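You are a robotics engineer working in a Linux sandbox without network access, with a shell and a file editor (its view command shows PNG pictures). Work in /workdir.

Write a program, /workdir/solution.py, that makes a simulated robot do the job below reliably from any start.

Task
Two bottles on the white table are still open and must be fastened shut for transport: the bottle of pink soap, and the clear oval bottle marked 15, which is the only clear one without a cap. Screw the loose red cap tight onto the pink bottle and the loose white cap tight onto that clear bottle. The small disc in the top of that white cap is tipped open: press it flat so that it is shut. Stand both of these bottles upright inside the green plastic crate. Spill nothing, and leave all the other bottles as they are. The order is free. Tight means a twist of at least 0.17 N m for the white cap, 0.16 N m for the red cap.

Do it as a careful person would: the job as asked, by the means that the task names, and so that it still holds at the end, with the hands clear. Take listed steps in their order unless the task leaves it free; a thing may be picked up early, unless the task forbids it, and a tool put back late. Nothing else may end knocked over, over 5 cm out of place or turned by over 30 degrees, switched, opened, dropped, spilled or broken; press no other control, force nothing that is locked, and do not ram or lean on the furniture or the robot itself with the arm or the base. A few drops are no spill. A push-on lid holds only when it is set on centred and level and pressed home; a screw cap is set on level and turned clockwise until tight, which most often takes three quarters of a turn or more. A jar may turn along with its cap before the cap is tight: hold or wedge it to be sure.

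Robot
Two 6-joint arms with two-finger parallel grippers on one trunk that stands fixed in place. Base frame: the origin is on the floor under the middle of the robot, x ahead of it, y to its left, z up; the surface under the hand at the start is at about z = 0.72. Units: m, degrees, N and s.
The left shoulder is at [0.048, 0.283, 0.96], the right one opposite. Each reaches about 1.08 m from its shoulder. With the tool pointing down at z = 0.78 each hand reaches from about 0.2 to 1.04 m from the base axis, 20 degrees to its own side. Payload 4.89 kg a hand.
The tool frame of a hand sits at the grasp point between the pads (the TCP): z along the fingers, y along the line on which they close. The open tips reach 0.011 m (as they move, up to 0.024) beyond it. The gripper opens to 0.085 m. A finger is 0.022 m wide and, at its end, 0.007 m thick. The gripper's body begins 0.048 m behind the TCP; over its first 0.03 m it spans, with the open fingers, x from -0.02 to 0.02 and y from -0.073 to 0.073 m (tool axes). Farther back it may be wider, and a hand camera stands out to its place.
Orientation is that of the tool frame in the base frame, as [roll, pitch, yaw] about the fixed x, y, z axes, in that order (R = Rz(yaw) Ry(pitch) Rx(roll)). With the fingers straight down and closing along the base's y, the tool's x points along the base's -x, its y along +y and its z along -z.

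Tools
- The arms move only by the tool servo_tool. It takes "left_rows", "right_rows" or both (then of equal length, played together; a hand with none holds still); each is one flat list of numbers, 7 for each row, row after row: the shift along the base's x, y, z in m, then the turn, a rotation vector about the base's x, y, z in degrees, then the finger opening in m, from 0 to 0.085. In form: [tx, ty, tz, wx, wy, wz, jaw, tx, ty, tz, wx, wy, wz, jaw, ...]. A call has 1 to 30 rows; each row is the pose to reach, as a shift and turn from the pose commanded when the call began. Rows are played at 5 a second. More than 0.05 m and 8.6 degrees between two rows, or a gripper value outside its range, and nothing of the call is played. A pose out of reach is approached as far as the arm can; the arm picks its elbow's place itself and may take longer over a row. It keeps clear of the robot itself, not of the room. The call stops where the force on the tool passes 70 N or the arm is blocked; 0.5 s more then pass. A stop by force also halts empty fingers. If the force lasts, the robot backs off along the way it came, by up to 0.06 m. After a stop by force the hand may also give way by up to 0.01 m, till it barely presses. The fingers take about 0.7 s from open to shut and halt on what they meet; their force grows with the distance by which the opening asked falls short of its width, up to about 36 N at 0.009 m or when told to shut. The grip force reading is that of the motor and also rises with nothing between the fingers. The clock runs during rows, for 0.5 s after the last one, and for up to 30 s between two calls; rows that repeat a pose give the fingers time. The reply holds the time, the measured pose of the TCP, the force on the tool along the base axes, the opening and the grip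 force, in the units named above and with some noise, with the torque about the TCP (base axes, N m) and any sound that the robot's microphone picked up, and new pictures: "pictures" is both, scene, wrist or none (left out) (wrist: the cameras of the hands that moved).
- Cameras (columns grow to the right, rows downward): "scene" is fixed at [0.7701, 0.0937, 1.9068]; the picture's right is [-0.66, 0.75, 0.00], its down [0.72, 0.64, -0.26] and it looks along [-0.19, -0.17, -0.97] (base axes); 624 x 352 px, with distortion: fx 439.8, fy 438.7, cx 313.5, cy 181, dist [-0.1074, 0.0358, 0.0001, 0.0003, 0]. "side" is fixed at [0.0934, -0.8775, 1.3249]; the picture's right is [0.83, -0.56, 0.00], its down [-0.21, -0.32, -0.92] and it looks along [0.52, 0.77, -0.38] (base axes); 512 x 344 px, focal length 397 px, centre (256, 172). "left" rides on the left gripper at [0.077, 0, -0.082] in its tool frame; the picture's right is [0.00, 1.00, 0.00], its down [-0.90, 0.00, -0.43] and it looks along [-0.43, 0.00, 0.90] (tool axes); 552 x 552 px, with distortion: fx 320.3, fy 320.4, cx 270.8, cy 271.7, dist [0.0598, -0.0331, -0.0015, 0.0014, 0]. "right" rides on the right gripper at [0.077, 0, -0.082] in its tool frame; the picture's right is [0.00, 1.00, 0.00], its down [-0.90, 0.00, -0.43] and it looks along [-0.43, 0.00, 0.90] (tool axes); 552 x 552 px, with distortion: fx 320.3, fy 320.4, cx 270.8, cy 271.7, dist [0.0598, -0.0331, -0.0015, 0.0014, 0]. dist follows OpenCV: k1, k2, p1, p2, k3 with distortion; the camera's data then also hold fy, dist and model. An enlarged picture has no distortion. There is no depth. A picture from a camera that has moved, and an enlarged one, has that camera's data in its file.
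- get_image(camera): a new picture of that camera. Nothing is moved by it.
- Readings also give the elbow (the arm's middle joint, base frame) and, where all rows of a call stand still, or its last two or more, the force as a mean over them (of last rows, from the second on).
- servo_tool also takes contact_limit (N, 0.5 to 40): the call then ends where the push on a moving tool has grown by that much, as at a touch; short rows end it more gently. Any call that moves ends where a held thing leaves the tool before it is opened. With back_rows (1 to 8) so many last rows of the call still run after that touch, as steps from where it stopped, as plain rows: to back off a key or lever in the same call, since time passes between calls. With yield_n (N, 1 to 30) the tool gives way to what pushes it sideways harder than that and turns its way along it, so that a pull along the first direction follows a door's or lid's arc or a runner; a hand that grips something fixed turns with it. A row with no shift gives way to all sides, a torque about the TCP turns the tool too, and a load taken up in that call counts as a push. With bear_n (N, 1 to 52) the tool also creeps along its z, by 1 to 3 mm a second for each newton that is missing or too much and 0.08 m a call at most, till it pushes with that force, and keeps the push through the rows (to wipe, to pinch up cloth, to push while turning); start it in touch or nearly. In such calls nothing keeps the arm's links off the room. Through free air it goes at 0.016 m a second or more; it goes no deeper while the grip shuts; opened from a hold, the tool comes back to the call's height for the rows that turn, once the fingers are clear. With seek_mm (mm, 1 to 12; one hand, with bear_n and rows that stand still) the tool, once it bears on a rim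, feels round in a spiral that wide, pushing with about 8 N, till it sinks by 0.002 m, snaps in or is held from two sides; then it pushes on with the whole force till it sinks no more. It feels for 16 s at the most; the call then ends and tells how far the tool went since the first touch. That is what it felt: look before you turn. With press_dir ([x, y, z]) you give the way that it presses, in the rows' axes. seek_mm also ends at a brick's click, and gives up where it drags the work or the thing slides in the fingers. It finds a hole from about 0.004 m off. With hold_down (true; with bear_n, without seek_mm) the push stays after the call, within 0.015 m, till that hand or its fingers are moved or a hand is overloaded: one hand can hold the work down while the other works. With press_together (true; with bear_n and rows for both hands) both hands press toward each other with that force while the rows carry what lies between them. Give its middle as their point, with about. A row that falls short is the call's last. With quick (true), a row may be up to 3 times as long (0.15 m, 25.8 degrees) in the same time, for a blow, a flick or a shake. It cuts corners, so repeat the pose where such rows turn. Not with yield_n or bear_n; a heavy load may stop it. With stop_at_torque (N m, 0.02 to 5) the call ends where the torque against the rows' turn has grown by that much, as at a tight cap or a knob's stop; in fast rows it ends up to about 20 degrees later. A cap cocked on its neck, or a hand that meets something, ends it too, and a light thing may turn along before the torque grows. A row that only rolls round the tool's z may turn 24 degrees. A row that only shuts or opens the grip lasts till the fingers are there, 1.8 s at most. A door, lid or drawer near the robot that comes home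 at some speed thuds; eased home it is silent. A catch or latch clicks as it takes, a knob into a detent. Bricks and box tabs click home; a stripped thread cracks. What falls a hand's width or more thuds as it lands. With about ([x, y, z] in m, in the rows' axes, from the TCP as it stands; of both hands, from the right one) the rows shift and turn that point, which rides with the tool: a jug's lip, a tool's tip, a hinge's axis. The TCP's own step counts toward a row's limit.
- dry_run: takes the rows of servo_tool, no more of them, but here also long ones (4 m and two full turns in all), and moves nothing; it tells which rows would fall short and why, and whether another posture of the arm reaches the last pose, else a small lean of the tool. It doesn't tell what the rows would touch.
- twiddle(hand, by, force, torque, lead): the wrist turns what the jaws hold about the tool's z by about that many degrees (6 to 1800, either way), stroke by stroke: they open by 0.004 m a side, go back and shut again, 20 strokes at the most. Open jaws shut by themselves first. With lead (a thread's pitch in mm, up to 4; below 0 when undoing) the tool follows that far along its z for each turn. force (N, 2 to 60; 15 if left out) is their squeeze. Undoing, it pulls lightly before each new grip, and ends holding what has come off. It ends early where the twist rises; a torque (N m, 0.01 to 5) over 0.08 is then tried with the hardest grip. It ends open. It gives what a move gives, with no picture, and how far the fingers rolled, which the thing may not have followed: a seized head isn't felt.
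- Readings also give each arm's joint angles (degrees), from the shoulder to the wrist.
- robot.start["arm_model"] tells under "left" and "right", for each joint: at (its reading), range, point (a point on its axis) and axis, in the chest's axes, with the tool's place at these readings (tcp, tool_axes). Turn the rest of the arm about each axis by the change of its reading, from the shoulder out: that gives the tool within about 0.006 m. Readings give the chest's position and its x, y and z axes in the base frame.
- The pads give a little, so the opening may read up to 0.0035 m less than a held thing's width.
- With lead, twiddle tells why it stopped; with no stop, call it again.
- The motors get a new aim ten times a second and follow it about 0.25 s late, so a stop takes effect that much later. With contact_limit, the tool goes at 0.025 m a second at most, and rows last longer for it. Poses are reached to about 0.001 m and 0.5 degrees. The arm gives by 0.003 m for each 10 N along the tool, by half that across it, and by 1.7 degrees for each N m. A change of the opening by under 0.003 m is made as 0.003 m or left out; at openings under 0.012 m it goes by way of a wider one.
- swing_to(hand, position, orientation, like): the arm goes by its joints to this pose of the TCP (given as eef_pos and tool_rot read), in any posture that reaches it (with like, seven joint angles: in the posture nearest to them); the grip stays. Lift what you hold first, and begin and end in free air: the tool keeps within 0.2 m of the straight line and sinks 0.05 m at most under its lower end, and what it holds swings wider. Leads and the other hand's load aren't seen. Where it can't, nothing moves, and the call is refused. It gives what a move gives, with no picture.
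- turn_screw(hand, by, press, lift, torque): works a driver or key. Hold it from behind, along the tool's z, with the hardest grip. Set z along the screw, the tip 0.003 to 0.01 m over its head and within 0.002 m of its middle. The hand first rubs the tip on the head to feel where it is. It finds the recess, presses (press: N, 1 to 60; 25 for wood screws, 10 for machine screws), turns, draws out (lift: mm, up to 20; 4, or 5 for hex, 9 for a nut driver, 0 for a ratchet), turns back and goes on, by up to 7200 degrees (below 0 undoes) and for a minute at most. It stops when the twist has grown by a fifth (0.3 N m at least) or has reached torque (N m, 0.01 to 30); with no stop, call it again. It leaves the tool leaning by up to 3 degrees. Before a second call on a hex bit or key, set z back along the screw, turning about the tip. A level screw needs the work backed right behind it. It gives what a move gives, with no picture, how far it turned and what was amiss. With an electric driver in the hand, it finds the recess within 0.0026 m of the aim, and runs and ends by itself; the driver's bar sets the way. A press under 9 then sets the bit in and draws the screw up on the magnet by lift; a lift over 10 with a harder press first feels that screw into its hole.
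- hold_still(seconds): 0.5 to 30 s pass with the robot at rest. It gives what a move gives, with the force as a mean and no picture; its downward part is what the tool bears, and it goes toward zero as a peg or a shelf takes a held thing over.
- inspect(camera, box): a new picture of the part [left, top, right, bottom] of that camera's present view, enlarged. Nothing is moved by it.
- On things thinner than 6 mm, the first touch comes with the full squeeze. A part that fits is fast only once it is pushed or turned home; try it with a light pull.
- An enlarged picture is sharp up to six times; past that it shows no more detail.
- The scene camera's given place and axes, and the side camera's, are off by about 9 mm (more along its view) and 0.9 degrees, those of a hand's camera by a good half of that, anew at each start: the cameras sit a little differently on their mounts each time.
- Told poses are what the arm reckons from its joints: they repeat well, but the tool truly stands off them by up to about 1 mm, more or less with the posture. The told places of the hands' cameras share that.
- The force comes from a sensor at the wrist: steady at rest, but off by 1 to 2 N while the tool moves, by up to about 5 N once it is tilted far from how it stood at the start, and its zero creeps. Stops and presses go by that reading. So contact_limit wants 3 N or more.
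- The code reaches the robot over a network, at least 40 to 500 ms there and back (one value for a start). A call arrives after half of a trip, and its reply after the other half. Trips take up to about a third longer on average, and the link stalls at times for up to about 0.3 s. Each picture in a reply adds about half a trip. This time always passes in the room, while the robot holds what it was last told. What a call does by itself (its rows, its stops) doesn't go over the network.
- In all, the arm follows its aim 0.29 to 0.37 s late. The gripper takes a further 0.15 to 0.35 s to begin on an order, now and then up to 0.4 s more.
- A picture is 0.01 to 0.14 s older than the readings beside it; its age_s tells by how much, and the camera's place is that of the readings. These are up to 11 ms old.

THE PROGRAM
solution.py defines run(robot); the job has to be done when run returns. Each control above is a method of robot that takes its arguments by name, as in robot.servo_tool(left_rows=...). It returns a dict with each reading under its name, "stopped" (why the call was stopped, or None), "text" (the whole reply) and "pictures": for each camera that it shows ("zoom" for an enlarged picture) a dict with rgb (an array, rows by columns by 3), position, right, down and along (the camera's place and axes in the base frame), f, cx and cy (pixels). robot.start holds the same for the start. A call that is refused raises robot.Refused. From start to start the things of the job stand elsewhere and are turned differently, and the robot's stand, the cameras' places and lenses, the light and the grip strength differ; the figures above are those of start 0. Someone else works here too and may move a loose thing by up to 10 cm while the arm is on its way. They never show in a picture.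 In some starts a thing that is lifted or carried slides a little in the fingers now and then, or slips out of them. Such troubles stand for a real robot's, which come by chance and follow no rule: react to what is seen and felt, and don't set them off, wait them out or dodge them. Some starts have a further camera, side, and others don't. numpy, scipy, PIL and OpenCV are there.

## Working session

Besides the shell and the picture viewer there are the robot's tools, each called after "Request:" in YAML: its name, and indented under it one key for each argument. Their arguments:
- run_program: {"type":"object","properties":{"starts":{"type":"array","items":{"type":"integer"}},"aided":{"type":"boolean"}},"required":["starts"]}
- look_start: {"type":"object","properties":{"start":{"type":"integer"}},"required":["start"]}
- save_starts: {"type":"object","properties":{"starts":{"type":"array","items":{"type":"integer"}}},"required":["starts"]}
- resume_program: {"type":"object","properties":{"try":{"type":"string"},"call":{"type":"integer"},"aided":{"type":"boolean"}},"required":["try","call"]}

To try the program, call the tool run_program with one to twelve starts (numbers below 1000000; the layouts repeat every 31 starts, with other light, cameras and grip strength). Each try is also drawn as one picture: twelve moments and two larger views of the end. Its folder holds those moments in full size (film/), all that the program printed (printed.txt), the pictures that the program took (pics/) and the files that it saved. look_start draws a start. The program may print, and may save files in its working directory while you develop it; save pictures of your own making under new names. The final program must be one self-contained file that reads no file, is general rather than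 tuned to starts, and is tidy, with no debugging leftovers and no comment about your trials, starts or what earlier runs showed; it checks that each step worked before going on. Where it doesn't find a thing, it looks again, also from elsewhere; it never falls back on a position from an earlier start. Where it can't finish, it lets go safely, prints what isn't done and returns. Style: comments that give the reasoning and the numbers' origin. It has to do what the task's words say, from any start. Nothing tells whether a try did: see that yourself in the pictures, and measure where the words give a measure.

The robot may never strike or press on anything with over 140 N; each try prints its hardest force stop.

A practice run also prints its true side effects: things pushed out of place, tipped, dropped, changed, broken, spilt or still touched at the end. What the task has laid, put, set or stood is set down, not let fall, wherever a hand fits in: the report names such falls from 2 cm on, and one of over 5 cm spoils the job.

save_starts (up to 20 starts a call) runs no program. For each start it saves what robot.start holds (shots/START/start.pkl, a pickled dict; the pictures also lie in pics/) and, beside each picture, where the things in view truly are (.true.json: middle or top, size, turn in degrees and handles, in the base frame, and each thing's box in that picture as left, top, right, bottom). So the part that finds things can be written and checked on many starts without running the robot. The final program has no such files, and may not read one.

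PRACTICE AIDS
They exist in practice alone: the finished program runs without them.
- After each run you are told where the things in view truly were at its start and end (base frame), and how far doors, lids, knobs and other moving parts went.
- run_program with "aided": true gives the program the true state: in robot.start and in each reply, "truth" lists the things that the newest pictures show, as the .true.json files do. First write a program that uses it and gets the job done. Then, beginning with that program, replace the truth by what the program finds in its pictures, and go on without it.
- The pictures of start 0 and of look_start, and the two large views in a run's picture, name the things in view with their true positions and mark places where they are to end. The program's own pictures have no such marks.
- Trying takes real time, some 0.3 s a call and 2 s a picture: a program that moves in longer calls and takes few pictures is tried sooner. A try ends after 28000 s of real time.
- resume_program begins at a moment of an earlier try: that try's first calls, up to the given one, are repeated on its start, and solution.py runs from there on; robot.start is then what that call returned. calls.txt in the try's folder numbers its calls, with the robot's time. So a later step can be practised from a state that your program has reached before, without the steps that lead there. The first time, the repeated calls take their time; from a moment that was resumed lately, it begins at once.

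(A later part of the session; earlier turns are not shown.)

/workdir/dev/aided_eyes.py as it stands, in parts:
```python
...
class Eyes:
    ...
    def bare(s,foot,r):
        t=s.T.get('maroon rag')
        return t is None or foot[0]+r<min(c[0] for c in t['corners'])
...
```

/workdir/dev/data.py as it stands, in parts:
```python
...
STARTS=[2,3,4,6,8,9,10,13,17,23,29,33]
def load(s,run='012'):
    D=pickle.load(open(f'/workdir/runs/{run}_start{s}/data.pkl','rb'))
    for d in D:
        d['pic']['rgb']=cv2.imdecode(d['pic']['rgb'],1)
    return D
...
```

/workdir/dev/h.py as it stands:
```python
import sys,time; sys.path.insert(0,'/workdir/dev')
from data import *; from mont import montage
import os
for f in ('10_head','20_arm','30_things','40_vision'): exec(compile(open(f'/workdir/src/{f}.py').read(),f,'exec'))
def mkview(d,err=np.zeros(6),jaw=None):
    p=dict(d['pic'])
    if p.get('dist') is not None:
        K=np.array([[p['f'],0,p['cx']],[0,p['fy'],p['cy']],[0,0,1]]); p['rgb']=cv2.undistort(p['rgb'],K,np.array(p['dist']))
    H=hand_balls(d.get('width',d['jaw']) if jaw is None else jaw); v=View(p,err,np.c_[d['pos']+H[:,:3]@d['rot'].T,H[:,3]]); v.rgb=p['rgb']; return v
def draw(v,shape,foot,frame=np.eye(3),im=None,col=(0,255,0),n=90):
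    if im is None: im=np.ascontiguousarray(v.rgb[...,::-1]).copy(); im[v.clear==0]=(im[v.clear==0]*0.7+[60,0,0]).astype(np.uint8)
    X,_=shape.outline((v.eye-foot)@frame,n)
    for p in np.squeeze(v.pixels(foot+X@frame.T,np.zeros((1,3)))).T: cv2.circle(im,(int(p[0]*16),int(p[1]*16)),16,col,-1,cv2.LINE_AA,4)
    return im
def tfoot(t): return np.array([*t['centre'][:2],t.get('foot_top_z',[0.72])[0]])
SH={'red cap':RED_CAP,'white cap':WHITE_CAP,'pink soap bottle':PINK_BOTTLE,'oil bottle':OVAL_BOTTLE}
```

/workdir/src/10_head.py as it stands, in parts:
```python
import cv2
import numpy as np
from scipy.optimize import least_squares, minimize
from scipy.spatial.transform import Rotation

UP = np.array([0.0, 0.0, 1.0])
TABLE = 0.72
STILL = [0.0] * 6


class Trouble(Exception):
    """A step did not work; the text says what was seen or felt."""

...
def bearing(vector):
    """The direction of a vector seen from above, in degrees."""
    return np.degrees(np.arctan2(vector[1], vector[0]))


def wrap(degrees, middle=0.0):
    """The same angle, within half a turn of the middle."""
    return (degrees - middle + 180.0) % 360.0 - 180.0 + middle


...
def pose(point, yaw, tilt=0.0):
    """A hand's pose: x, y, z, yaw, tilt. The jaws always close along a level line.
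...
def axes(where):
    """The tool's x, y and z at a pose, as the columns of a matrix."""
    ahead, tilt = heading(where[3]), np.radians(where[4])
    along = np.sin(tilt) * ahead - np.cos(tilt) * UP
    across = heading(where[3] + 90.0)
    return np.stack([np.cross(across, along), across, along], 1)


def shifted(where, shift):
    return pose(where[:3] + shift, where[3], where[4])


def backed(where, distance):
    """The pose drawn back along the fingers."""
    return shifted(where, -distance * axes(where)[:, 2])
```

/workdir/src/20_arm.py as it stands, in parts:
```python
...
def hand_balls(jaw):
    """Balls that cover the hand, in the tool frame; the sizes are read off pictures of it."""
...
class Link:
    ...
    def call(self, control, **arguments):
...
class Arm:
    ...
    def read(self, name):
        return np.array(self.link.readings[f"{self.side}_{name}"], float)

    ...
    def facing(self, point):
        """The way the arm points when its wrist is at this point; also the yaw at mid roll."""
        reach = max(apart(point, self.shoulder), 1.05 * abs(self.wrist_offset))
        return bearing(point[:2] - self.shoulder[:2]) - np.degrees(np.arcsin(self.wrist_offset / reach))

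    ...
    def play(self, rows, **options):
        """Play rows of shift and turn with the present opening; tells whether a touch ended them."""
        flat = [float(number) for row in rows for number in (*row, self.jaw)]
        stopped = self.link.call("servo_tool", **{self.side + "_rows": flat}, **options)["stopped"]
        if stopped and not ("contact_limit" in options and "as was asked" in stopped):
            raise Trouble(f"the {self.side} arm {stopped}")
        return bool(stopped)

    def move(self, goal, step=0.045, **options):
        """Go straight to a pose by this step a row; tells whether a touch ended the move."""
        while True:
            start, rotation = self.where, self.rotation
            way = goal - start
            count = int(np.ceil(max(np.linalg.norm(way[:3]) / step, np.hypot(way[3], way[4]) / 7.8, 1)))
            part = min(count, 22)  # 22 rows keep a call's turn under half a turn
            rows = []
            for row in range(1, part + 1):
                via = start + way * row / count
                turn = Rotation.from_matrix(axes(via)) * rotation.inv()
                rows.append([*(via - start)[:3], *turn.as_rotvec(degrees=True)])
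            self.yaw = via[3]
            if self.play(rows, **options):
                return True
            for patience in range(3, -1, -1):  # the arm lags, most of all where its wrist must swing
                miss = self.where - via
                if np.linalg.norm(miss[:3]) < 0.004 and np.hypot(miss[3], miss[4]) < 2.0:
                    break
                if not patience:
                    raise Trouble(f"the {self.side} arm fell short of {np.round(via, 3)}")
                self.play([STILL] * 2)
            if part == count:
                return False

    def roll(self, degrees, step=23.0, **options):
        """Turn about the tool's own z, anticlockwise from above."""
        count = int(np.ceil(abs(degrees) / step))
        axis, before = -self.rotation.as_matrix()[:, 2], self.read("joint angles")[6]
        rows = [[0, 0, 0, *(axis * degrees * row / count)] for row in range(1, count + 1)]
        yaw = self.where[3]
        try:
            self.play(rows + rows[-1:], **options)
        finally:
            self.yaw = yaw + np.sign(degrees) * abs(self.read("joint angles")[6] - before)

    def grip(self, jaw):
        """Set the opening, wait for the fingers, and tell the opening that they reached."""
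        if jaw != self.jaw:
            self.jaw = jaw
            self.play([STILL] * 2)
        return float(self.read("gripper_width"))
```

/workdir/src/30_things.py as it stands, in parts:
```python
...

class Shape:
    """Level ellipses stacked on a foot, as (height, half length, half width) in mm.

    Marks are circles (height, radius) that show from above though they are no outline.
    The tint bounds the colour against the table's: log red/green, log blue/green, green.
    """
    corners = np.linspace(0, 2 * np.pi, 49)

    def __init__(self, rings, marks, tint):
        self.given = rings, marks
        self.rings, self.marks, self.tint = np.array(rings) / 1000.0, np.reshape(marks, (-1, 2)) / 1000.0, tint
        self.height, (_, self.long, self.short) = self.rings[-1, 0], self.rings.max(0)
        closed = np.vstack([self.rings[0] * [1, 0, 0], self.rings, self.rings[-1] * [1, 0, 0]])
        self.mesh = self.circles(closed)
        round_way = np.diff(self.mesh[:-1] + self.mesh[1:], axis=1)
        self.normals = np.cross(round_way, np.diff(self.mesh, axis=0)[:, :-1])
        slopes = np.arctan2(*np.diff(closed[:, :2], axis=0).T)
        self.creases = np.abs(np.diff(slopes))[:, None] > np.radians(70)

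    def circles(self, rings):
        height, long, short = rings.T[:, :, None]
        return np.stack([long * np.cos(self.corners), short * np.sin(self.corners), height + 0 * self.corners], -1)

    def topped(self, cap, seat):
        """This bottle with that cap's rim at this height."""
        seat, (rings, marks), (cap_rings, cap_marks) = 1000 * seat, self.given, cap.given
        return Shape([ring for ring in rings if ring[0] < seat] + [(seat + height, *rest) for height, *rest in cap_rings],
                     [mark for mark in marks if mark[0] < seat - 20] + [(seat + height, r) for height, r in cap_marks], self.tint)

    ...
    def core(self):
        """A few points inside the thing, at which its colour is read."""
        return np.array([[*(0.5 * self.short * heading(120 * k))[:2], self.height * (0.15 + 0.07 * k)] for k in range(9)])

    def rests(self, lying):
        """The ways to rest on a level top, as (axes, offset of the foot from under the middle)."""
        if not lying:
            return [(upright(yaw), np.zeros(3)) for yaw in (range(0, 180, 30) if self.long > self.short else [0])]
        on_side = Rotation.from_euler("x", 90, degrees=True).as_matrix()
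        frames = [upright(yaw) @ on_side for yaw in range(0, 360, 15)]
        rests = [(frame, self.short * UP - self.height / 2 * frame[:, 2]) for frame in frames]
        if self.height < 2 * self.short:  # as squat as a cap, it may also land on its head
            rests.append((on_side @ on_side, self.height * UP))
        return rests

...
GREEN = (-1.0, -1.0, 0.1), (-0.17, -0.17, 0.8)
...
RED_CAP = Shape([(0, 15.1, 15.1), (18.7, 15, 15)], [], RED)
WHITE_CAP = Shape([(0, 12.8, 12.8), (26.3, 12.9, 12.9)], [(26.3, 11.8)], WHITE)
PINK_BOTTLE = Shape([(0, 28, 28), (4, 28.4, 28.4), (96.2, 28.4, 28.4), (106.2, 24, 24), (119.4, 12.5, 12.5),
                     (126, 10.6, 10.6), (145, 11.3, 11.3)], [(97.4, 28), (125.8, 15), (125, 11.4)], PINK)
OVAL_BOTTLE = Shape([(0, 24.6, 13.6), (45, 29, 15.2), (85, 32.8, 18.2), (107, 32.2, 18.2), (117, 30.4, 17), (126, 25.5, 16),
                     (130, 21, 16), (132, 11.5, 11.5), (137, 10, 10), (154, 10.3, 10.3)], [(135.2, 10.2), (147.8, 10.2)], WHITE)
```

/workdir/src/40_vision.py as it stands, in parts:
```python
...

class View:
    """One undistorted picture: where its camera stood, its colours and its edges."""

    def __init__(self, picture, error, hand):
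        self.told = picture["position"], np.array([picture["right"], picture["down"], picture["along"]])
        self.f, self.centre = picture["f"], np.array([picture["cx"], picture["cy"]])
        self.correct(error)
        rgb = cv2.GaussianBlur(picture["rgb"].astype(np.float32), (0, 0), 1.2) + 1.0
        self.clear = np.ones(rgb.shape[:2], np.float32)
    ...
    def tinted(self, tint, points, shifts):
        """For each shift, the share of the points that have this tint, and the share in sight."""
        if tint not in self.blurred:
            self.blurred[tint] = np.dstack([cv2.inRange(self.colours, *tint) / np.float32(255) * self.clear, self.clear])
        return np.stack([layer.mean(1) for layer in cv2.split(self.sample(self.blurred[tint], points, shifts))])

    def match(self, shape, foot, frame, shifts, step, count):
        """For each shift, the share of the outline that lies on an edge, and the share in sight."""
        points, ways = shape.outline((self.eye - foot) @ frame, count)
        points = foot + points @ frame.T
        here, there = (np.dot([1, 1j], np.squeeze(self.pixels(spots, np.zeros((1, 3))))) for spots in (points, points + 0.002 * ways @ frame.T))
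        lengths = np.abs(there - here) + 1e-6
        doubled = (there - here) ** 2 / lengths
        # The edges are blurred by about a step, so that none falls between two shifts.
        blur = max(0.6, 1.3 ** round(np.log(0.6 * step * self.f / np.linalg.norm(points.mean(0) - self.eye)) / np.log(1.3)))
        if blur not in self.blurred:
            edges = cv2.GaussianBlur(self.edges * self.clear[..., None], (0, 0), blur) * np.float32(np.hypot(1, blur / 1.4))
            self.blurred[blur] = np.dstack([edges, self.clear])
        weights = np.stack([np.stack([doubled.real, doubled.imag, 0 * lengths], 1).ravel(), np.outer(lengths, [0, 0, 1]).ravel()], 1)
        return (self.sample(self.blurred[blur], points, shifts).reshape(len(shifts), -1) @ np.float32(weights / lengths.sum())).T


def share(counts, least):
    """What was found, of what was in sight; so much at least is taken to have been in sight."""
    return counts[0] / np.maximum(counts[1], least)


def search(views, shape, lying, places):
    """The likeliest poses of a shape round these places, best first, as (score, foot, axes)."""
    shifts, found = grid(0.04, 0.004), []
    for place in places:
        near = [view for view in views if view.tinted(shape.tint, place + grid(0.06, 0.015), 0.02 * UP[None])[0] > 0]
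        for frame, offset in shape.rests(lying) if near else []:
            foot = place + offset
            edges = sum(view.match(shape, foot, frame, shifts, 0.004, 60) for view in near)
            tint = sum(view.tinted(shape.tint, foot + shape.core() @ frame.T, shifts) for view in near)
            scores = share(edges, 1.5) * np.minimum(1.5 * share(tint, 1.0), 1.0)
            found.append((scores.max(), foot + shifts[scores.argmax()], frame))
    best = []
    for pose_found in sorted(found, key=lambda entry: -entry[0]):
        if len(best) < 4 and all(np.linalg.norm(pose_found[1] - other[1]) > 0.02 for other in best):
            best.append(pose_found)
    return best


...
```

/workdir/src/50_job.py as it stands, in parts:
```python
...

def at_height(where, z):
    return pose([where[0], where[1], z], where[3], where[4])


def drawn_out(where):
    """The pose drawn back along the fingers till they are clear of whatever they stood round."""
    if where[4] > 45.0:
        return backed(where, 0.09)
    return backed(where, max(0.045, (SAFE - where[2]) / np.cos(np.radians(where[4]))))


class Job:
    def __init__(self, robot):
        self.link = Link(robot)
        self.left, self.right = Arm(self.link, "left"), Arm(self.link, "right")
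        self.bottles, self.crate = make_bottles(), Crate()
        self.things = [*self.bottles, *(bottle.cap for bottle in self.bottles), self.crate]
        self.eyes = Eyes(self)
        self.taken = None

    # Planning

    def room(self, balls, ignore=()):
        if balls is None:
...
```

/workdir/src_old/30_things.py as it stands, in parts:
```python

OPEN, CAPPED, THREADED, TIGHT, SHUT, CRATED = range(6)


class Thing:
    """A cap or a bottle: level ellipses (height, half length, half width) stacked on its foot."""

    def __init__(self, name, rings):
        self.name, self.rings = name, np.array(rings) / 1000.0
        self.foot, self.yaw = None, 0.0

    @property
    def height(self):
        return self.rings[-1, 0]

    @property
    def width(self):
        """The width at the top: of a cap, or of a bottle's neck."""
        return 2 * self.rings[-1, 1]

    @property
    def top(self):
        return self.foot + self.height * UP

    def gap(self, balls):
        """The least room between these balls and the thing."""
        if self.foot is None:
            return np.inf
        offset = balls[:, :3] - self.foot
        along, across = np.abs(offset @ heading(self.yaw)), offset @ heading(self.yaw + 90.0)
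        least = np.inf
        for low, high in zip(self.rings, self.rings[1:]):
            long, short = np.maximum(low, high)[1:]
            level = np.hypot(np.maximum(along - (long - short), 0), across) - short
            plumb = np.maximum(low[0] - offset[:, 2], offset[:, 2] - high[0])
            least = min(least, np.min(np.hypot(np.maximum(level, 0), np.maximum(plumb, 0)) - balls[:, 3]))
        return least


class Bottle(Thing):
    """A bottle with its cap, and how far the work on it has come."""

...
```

```bash
cd /workdir && python3 - <<'EOF'
s=open('src/10_head.py').read()
s=s.replace("from scipy.optimize import least_squares, minimize\n","")
s=s.replace('''UP = np.array([0.0, 0.0, 1.0])
TABLE = 0.72
STILL = [0.0] * 6
''','''UP = np.array([0.0, 0.0, 1.0])
TABLE = 0.72
SAFE = TABLE + 0.24  # a TCP this high takes the fingers, and a cap in them, over bottles and crate
PARK = {"left": [0.35, 0.55, 1.2], "right": [0.35, -0.55, 1.2]}  # out of the other arm's way and view
NO_SHIFT = np.zeros((1, 3))
STILL = [0.0] * 6
''')
s+='''

def at_height(where, z):
    return pose([where[0], where[1], z], where[3], where[4])


def drawn_out(where):
    """The pose drawn back along the fingers till they are clear of whatever they stood round."""
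    if abs(where[4]) > 32.0:
        return backed(where, 0.09)
    return backed(where, max(0.045, (SAFE - where[2]) / np.cos(np.radians(where[4]))))


def upright(yaw):
    """The axes of an upright thing that is turned by this much."""
    return Rotation.from_euler("z", yaw, degrees=True).as_matrix()


def grid(reach, step):
    """Level shifts on a square grid about zero."""
    line = step * np.arange(-round(reach / step), round(reach / step) + 1)
    return np.stack(np.meshgrid(line, line, [0.0]), -1).reshape(-1, 3)
'''
open('src/10_head.py','w').write(s)

s=open('src/20_arm.py').read()
i=s.index('    def move(self'); j=s.index('    def roll(self')
s=s[:i]+'''    def reached(self, goal):
        miss = self.where - goal
        return np.linalg.norm(miss[:3]) < 0.003 and np.hypot(miss[3], miss[4]) < 2.0

    def move(self, goal, step=0.045, **options):
        """Go straight to a pose by this step a row; tells whether a touch ended the move."""
        for _ in range(5):
            start, rotation = self.where, self.rotation
            way = goal - start
            count = int(np.ceil(max(np.linalg.norm(way[:3]) / step, np.hypot(way[3], way[4]) / 7.8, 1)))
            rows = []
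            for row in range(1, min(count, 22) + 1):  # 22 rows keep a call's turn under half a turn
                via = start + way * row / count
                turn = Rotation.from_matrix(axes(via)) * rotation.inv()
                rows.append([*(via - start)[:3], *turn.as_rotvec(degrees=True)])
            self.yaw = via[3]
            if self.play(rows, **options):
                return True
            for _ in range(2):  # the arm lags, most of all where its wrist must swing
                if not self.reached(via):
                    self.play([STILL] * 2)
            if self.reached(goal):  # else the rest follows, as after a press, whose aim lay deeper
                return False
        raise Trouble(f"the {self.side} arm fell short of {np.round(goal, 3)}")

'''+s[j:]
s+='''
    def weigh(self):
        """The upward force on the tool, as a mean at rest."""
        self.play([STILL] * 3)
        return self.read("force")[2]

    def travel(self, goal, step=0.045):
        """Up to a height that clears everything, across, and down to the goal."""
        if self.where[2] < SAFE - 0.04:
            self.move(at_height(self.where, SAFE), step)
        start, over = self.where, at_height(goal, max(goal[2], SAFE - 0.03))
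        wound = start[3] - self.facing(start) + self.facing(goal)
        if abs(goal[3] - wound) > 70.0 and abs(goal[4]) < 1.0:  # a pure roll may go three times as fast
            if not self.reached(pose(over, wound)):
                self.move(pose(over, wound), step)
            self.roll(goal[3] - self.where[3])
        elif not self.reached(over):
            self.move(over, step)
        if goal[2] < over[2]:
            self.move(goal, step)

    def let_go(self, jaw=0.05):
        """Open, and draw back along the fingers till they are clear."""
        self.grip(jaw)
        self.move(drawn_out(self.where), 0.02)

    def park(self):
        self.travel(pose(PARK[self.side], 0.0))
'''
open('src/20_arm.py','w').write(s)

s=open('src/30_things.py').read()
s=s[s.index('class Shape'):]
s='\n\n'+s
s=s.replace('''        self.creases = np.abs(np.diff(slopes))[:, None] > np.radians(70)
''','''        self.creases = np.abs(np.diff(slopes))[:, None] > np.radians(70)
        heights = np.linspace(0, self.height, 2 + int(self.height / 0.015))
        self.skin = self.circles(np.stack([np.interp(heights, self.rings[:, 0], column) for column in self.rings.T], 1))[:, :-1:4].reshape(-1, 3)
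''')
s=s.replace('''    def rests(self''','''    def balls(self, foot, frame):
        """Small balls all over the shape at a pose."""
        return np.c_[foot + self.skin @ frame.T, np.full(len(self.skin), 0.001)]

    def rests(self''')
s+='''
OPEN, CAPPED, THREADED, TIGHT, SHUT, CRATED = range(6)


class Thing:
    """A cap or a bottle, and where it is taken to be: its foot, its axes, and how sure that is."""

    def __init__(self, name, shape):
        self.name, self.shape = name, shape
        self.foot, self.frame, self.doubt = None, np.eye(3), 0.0

    def put(self, foot, frame, doubt):
        self.foot, self.frame, self.doubt = np.array(foot, float), frame, doubt

    @property
    def stands(self):
        return self.frame[2, 2] > 0.9

    @property
    def anchor(self):
        """The point of its axis that a view from above pins down best: its top, or its middle as it lies."""
        return self.foot + self.frame[:, 2] * self.shape.height * (1 + self.frame[2, 2]) / 2

    @property
    def balls(self):
        return self.shape.balls(self.foot, self.frame)

    def gap(self, balls):
        return self.shape.gap(np.c_[(balls[:, :3] - self.foot) @ self.frame, balls[:, 3]])


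class Bottle(Thing):
    """A bottle with its cap, and how far the work on it has come."""

    def __init__(self, name, shape, cap, seat, twist, disc):
        super().__init__(name, shape)
        self.bare, self.cap, self.seat, self.twist, self.disc = shape, cap, seat, twist, disc
        self.stage = OPEN

    def shape_at(self, stage):
        # A cap that is only set on rests on the thread's start, about a turn's lead over its seat.
        return self.bare if stage == OPEN else self.bare.topped(self.cap.shape, self.seat + 0.0035 * (stage == CAPPED))

    def reach(self, stage):
        self.stage, self.shape = stage, self.shape_at(stage)
        if stage != OPEN:
            self.cap.foot = None


class Crate:
    """The crate's outer measures; its rim is 0.015 m wide."""
    name, half, height, floor, rim = "green crate", np.array([0.2, 0.15, 0.0]), 0.17, 0.012, 0.015

    def __init__(self):
        self.foot, self.frame = None, np.eye(3)

    def outside(self, points):
        """How far these points lie outside the crate's outline, seen from above; below 0 inside."""
        beyond = (np.abs((points[..., :3] - self.foot) @ self.frame) - self.half)[..., :2]
        return np.linalg.norm(np.maximum(beyond, 0), axis=-1) + np.minimum(beyond.max(-1), 0)

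    def gap(self, balls):
        level = np.maximum(np.abs(self.outside(balls) + self.rim / 2) - self.rim / 2, 0)
        plumb = np.maximum(balls[:, 2] - TABLE - self.height, 0)
        return np.min(np.hypot(level, plumb) - balls[:, 3])

    def border(self, offsets):
        """Points round the rim, so far outside its outer edge, in the crate's own axes."""
        line = np.linspace(-0.85, 0.85, 7)[:, None]
        square = np.vstack([side + line * np.cross(UP, side) for side in map(heading, range(0, 360, 90))])
        return np.vstack([square * (self.half + offset) for offset in offsets]) * [1, 1, 0] + self.height * UP


class Scene:
    """All that is known of the table."""

    def __init__(self):
        # The seats are the heights of the caps' rims when they are screwed home.
        self.bottles = (Bottle("pink bottle", PINK_BOTTLE, Thing("red cap", RED_CAP), seat=0.1295, twist=0.16, disc=False),
                        Bottle("oval bottle", OVAL_BOTTLE, Thing("white cap", WHITE_CAP), seat=0.138, twist=0.17, disc=True))
        self.crate, self.clutter = Crate(), np.zeros((0, 3))

    @property
    def things(self):
        """The bottles and the loose caps whose places are known."""
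        return [thing for bottle in self.bottles for thing in (bottle, bottle.cap) if thing.foot is not None]

    def room(self, balls, but=None):
        """The least room between these balls and the things of the job; none if they are out of reach."""
        if balls is None:
            return -np.inf
        return min(thing.gap(balls) for thing in (*self.things, self.crate) if thing is not but)

    def ground(self, point):
        """The point under this one, on the table or on the crate's floor."""
        return np.array([*point[:2], TABLE + self.crate.floor * (self.crate.outside(np.asarray(point)) < 0)])

    def is_bare(self, point, radius):
        return np.all(np.linalg.norm((self.clutter - point)[:, :2], axis=1) > radius)


class Load:
    """A thing in a hand. The fingers centre it between them."""

    def __init__(self, arm, thing, grip):
        self.arm, self.thing, self.home = arm, thing, grip
        self.offset, self.frame = (thing.foot - grip[:3]) @ axes(grip) * [1, 0, 1], axes(grip).T @ thing.frame

    def placed(self, where):
        """The thing's foot and axes with the hand at this pose."""
        return where[:3] + axes(where) @ self.offset, axes(where) @ self.frame

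    def balls(self, where):
        return self.thing.shape.balls(*self.placed(where))

    def hand(self, foot, yaw, tilt):
        """The hand's pose that brings the thing's foot to this point."""
        where = pose(foot, yaw, tilt)
        return shifted(where, -axes(where) @ self.offset)
'''
open('src/30_things.py','w').write(s)

s=open('src/40_vision.py').read()
s='\n\n'+s[s.index('class View'):s.index('def search(')]
s=s.replace("np.zeros((1, 3))","NO_SHIFT")
s+='''def search(views, shape, place, rests):
    """For each of these rests, the best pose of a shape within 0.04 m of a place, as (score, foot, axes)."""
    shifts = grid(0.04, 0.004)
    if not any(view.tinted(shape.tint, place + grid(0.06, 0.012), 0.02 * UP[None])[0] > 0 for view in views):
        return
    for frame, offset in rests:
        foot = place + offset
        edges = sum(view.match(shape, foot, frame, shifts, 0.004, 60) for view in views)
        tint = sum(view.tinted(shape.tint, foot + shape.core() @ frame.T, shifts) for view in views)
        scores = share(edges, min(1.5, 0.7 * len(views))) * np.minimum(1.5 * share(tint, 0.7), 1.0)
        yield scores.max(), foot + shifts[scores.argmax()], frame


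def best(found):
    return max(found, key=lambda entry: entry[0])


def refine(view, shape, foot, frame, reach, deep):
    """The pose whose outline fits a close picture best, within reach across the view and deep along it."""
    ray = foot + shape.height * frame[:, 2] * (1 + frame[2, 2]) / 2 - view.eye
    ray /= np.linalg.norm(ray)
    across = np.cross(view.axes[1], ray) / np.linalg.norm(np.cross(view.axes[1], ray))
    basis = np.array([across, np.cross(ray, across), ray])
    turns = shape.long > shape.short or abs(frame[2, 2]) < 0.5
    for span, step, depth, swing in ((reach, 0.0012, deep, 24.0), (0.0016, 0.0004, deep / 2, 6.0), (0.00048, 0.00012, deep / 6, 1.6)):
        shifts = (grid(span, step) + np.linspace(-depth, depth, 5)[:, None, None] * UP).reshape(-1, 3) @ basis
        found = []
        for turn in map(upright, np.linspace(-swing, swing, 7) if turns else [0.0]):
            start = foot + shape.height / 2 * (frame - turn @ frame)[:, 2]
            scores = share(view.match(shape, start, turn @ frame, shifts, step, 100 if step > 0.001 else 300), 0.4)
            found.append((scores.max(), start + shifts[scores.argmax()], turn @ frame))
        score, foot, frame = best(found)
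    return score, foot, frame


def fit_crate(views, crate, foot, yaw, reach, swing):
    """The pose of the crate that has most green just inside its rim and least just outside."""
    for span, step, turns in ((reach, 0.025, np.arange(-swing, swing, 6.0)), (0.024, 0.006, np.arange(-6, 6.1, 1.5)), (0.006, 0.002, np.arange(-1.5, 1.6, 0.5))):
        shifts, offsets, found = grid(span, step), step * np.array([0.6, 1.8]), []
        for turn in yaw + turns:
            inside, outside = (share(sum(view.tinted(GREEN, foot + crate.border(side * offsets) @ upright(turn).T, shifts) for view in views), 0.3)
                               for side in (-1, 1))
            found.append(((inside - outside).max(), foot + shifts[(inside - outside).argmax()], turn))
        score, foot, yaw = best(found)
    return score, foot, upright(yaw)


class Camera:
    """A hand's camera. It sits some millimetres and a degree off its told place, which it learns.

    A Kalman filter holds the camera's shift and turn and the place of the thing in view. The
    camera's error turns with the hand and the thing does not, so views at several yaws part them.
    """

    def __init__(self, arm):
        picture, frame = arm.link.readings["pictures"][arm.side], arm.rotation.as_matrix()
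        self.arm, self.f, self.size = arm, picture["f"], len(picture["rgb"])
        self.centre = np.array([picture["cx"], picture["cy"]])
        self.place = (picture["position"] - arm.read("eef_pos")) @ frame
        self.axes = np.array([picture["right"], picture["down"], picture["along"]]) @ frame
        self.state, self.doubt = np.zeros(9), np.diag([0.004] * 3 + [0.009] * 3 + [0.0] * 3) ** 2
        self.learnt = False

    def look(self, points=None, margin=0.0):
        """A picture of all that is in view, or enlarged on these points with this margin round them."""
        arm, frame, box = self.arm, self.arm.rotation.as_matrix(), [0, 0, self.size, self.size]
        if points is not None:
            inside = ((points[:, :3] - arm.read("eef_pos")) @ frame - self.place) @ self.axes.T - self.state[:3]
            spots = self.centre + self.f * inside[:, :2] / inside[:, 2:]
            side = int(np.clip(np.ptp(spots, axis=0).max() + 2 * margin * self.f / inside[:, 2].min(), self.size / 6, self.size))
            left, top = np.clip((spots.min(0) + spots.max(0) - side) / 2, 0, self.size - side)
            box = [int(left), int(top), int(left) + side, int(top) + side]
        picture = arm.link.call("inspect", camera=arm.side, box=box)["pictures"]["zoom"]
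        hand = hand_balls(arm.read("gripper_width"))
        return View(picture, self.state[:6], np.c_[arm.read("eef_pos") + hand[:, :3] @ frame.T, hand[:, 3]])

    def begin(self, thing):
        """Turn to another thing; its height is known, since it rests on the table or in the crate."""
        self.state[6:] = thing.anchor
        self.doubt[6:], self.doubt[:, 6:] = 0.0, 0.0
        self.doubt[6:, 6:] = np.diag([thing.doubt, thing.doubt, 0.0008]) ** 2

    def update(self, view, seen):
        """Take in where the thing's anchor was seen; tell where it then is, and how sure that is."""
        inside = view.axes @ (seen - view.eye)
        slope = np.hstack([-np.eye(3), -np.cross(np.eye(3), inside), view.axes])
        # A fit is good to about 0.25 mm across the view; its depth comes from the size, to 1.5 %.
        noise = 0.00025 ** 2 * np.eye(3) + 0.015 ** 2 * np.outer(inside, inside)
        gain = self.doubt @ slope.T @ np.linalg.inv(slope @ self.doubt @ slope.T + noise)
        self.state = self.state + gain @ view.axes @ (seen - self.state[6:])
        self.doubt = self.doubt - gain @ slope @ self.doubt
        return self.state[6:].copy(), np.sqrt(self.doubt[6, 6] + self.doubt[7, 7])
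'''
open('src/40_vision.py','w').write(s)
EOF
cat > dev/t10.py <<'EOF'
from h import *
ims=[]
for s in STARTS:
    D=load(s); T=D[-1]['truth']['plastic crate']; M=pickle.load(open('mounts.pkl','rb'))[s]; out=str(s)
    for V in ([mkview(d) for d in D if d['tag']=='over'],[mkview(d,M) for d in D if d['tag']=='over'],[mkview(d) for d in D if d['tag']=='crate'][:1]):
        t=time.time(); q,f,F=fit_crate(V,Crate(),np.array([0.6,0,TABLE]),0,0.5,90)
        out+=f" | q{q:.2f} {((f-T['centre'])[:2]*1000).round(0)} {wrap(2*(bearing(F[:,0])-T['yaw']))/2:.1f} {time.time()-t:.1f}s"
    print(out)
for s in (101,103,105,106,109,110):
  D=load(s,'016'); out=str(s)
  for d in D:
    if d['tag']=='over':
        T=d['truth']['plastic crate']; q,f,F=fit_crate([mkview(d)],Crate(),np.array([0.6,0,TABLE]),0,0.5,90); out+=f" | q{q:.2f} {((f-T['centre'])[:2]*1000).round(0)} {wrap(2*(bearing(F[:,0])-T['yaw']))/2:.1f}"
  print(out)
EOF
cd dev && python3 t10.py
```

```text
2 | q0.25 [-24.  28.] -2.5 0.5s | q0.40 [ 7. 52.] -0.5 0.5s | q0.84 [-2. -8.] 0.0 0.1s
3 | q0.47 [-15.  48.] -1.5 0.5s | q0.56 [-7. 50.] 1.0 0.5s | q0.63 [-5. -3.] 0.0 0.2s
4 | q0.46 [-4. 15.] -0.5 0.5s | q0.48 [-2.  2.] -1.0 0.5s | q0.47 [-4. -0.] -1.5 0.2s
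6 | q0.42 [-6. 22.] -0.5 0.5s | q0.47 [-5. 24.] -1.0 0.5s | q0.50 [7. 1.] -0.5 0.2s
8 | q0.47 [-130. -243.] 1.5 0.5s | q0.49 [-5. -0.] 0.0 0.5s | q0.74 [-3. -0.] -0.5 0.2s
9 | q0.44 [   2. -254.] 57.0 0.5s | q0.24 [ 1. 48.] -1.5 0.5s | q0.47 [-7. -2.] 0.0 0.1s
10 | q0.68 [-18.  31.] 0.0 0.5s | q0.43 [-18.  29.] 2.5 0.5s | q0.61 [-8.  2.] 0.5 0.1s
13 | q0.70 [-13.  47.] 0.0 0.5s | q0.61 [-80.  10.] -89.0 0.5s | q0.49 [-4. -9.] 0.0 0.1s
17 | q0.66 [-108.  -14.] 89.0 0.5s | q0.47 [ -49. -173.] -88.5 0.5s | q0.65 [-4. -5.] -0.5 0.1s
23 | q0.71 [-4. 58.] 0.0 0.5s | q0.66 [-13.  54.] -0.5 0.5s | q0.82 [ 7. -6.] 0.0 0.1s
29 | q0.43 [-12.  36.] 0.5 0.5s | q0.49 [-2. 39.] 0.5 0.5s | q0.75 [ 3. -2.] 0.5 0.1s
33 | q0.38 [-17.  23.] 0.5 0.5s | q0.31 [-3.  1.] 0.5 0.6s | q0.47 [-1. -2.] -2.5 0.2s
101 | q0.38 [-42.  78.] -4.5 | q0.58 [-5.  4.] 0.0
103 | q0.33 [-96.  97.] 86.5 | q0.79 [-95.  -2.] -90.0
105 | q0.25 [-23.  95.] -30.5 | q0.51 [-1. 15.] -0.5 | q0.24 [-49.  91.] -29.0 | q0.51 [ 3. 15.] -1.5
106 | q0.11 [430. 518.] -70.0 | q0.78 [-98.   8.] 89.5
109 | q0.12 [404. 461.] -13.5 | q0.73 [-12.  40.] 0.0
110 | q0.81 [-118.   85.] 89.5 | q0.63 [-41.  20.] -0.5 | q0.80 [-109.   81.] 89.0 | q0.68 [-39.  24.] 1.5
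```

```bash
cd /workdir && python3 - <<'EOF'
s=open('src/30_things.py').read()
i=s.index('    def border('); j=s.index('class Scene')
s=s[:i]+'''    def border(self, eye, offset):
        """Points so far outside the outline that this eye sees, in the crate's own axes.

        On each side the outline is the rim or the foot, whichever stands out farther in the view.
        """
        points, line = [], np.linspace(-0.85, 0.85, 9)[:, None]
        for side in map(heading, range(0, 360, 90)):
            beyond = eye @ side - self.half @ np.abs(side)
            low = beyond * self.height > self.taper * (eye[2] - self.height)
            points.append((side + line * np.cross(UP, side)) * (self.half - low * self.taper + offset) + (not low) * self.height * UP)
        return np.vstack(points)


'''+s[j:]
s=s.replace('''    """The crate's outer measures; its rim is 0.015 m wide."""
    name, half, height, floor, rim = "green crate", np.array([0.2, 0.15, 0.0]), 0.17, 0.012, 0.015
''','''    """The crate: 0.4 x 0.3 m over its rim, which is 0.015 m wide; its foot is a little smaller."""
    name, half, height, floor, rim, taper = "green crate", np.array([0.2, 0.15, 0.0]), 0.17, 0.012, 0.015, 0.005
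''')
open('src/30_things.py','w').write(s)
s=open('src/40_vision.py').read()
i=s.index('def fit_crate('); j=s.index('class Camera')
s=s[:i]+'''def fit_crate(views, crate, places, yaws):
    """The pose near one of these that has most green just inside the crate's outline and least just outside."""
    for span, step, turns in ((0.04, 0.02, [0.0]), (0.024, 0.006, np.arange(-6, 6.1, 1.5)), (0.006, 0.002, np.arange(-1.5, 1.6, 0.5))):
        shifts, found = grid(span, step), []
        for place, yaw in product(places, np.add.outer(yaws, turns).ravel()):
            frame, scores = upright(yaw), 0.0
            for offset in step * np.array([-1.8, -0.6, 0.6, 1.8]):
                green = sum(view.tinted(GREEN, place + crate.border((view.eye - place) @ frame, offset) @ frame.T, shifts) for view in views)
                scores = scores - np.sign(offset) * share(green, 0.5) / 2
            found.append((scores.max(), place + shifts[scores.argmax()], yaw))
        score, foot, yaw = best(found)
        places, yaws = [foot], [yaw]
    return score, foot, upright(yaw)


'''+s[j:]
open('src/40_vision.py','w').write(s)
s=open('src/10_head.py').read()
s=s.replace("import cv2\n","from itertools import product\n\nimport cv2\n")
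open('src/10_head.py','w').write(s)
EOF
cat > dev/t10.py <<'EOF'
from h import *
PL=np.array([0.57,0,TABLE])+grid(0.6,0.084); PL=PL[np.abs(PL[:,0]-0.57)<0.3]
def go(V,T):
    t=time.time(); g=share(sum(v.tinted(GREEN,grid(0.08,0.04)+0.1*UP,PL) for v in V),0.5)
    q,f,F=fit_crate(V,Crate(),PL[g>0.6*g.max()],np.arange(0,180,10))
    return f" | q{q:.2f} {((f-T['centre'])[:2]*1000).round(0)} {wrap(2*(bearing(F[:,0])-T['yaw']))/2:.1f} {time.time()-t:.0f}s"
for s in STARTS:
    D=load(s); T=D[-1]['truth']['plastic crate']; M=pickle.load(open('mounts.pkl','rb'))[s]; out=str(s)
    V=[mkview(d,M) for d in D if d['tag']=='over']
    for Crate.taper in (0,0.006,0.012):
        q,f,F=fit_crate(V,Crate(),[np.array([*T['centre'][:2],0.72])],[T['yaw']]); out+=f" {q:.2f} {((f-T['centre'])[:2]*1000).round(0)}"
    Crate.taper=0.005
    print(out,go(V,T),go([mkview(d) for d in D if d['tag']=='over'],T))
EOF
cd dev && python3 t10.py
```

```text
2 0.67 [-2. -6.] 0.76 [-2.  2.] 0.59 [-2. 10.]  | q0.77 [-2.  1.] -0.5 1s  | q0.61 [2. 7.] -0.5 1s
3 0.68 [ 2. -8.] 0.73 [ 0. -2.] 0.71 [-2.  4.]  | q0.71 [ 0. -3.] 1.0 1s  | q0.68 [-10.  -1.] 0.0 1s
4 0.43 [ 4. -6.] 0.66 [-2.  2.] 0.62 [-6.  4.]  | q0.63 [-1.  3.] -0.5 1s  | q0.67 [-3. 13.] -0.5 1s
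6 0.59 [-6. -6.] 0.57 [-4.  0.] 0.57 [-2.  8.]  | q0.58 [-4.  0.] -1.5 0s  | q0.63 [-16.  -2.] -0.5 1s
8 0.60 [-2. -6.] 0.80 [-4.  0.] 0.53 [-8. 10.]  | q0.86 [-5.  0.] -0.5 1s  | q0.58 [-19.   8.] -0.5 1s
9 0.40 [-2. -2.] 0.66 [ 0. -2.] 0.53 [-4.  0.]  | q0.63 [ 1. -2.] 0.5 1s  | q0.62 [ 1. -2.] 1.0 1s
10 0.64 [  0. -10.] 0.70 [-4. -4.] 0.50 [-6.  4.]  | q0.70 [-3. -4.] 0.5 1s  | q0.70 [ 1. -4.] 0.5 1s
13 0.52 [ 2. -6.] 0.64 [-2. -4.] 0.54 [-6.  4.]  | q0.63 [-1. -5.] 0.5 1s  | q0.70 [-61. -25.] -89.5 1s
17 0.60 [  0. -10.] 0.62 [-4. -2.] 0.60 [-8.  6.]  | q0.61 [-4. -4.] 0.0 1s  | q0.53 [-10. -16.] 0.0 1s
23 0.63 [  0. -10.] 0.74 [-4. -2.] 0.59 [-8.  4.]  | q0.77 [-4. -3.] 0.0 1s  | q0.73 [ 6. -1.] 0.5 1s
29 0.64 [ 2. -6.] 0.64 [2. 0.] 0.65 [0. 4.]  | q0.65 [-0. -2.] -0.5 1s  | q0.53 [-8. -4.] 0.5 1s
33 0.65 [ 0. -8.] 0.72 [0. 0.] 0.61 [ 0. 10.]  | q0.78 [-0. -1.] -0.5 1s  | q0.49 [10.  5.] -0.5 1s
```

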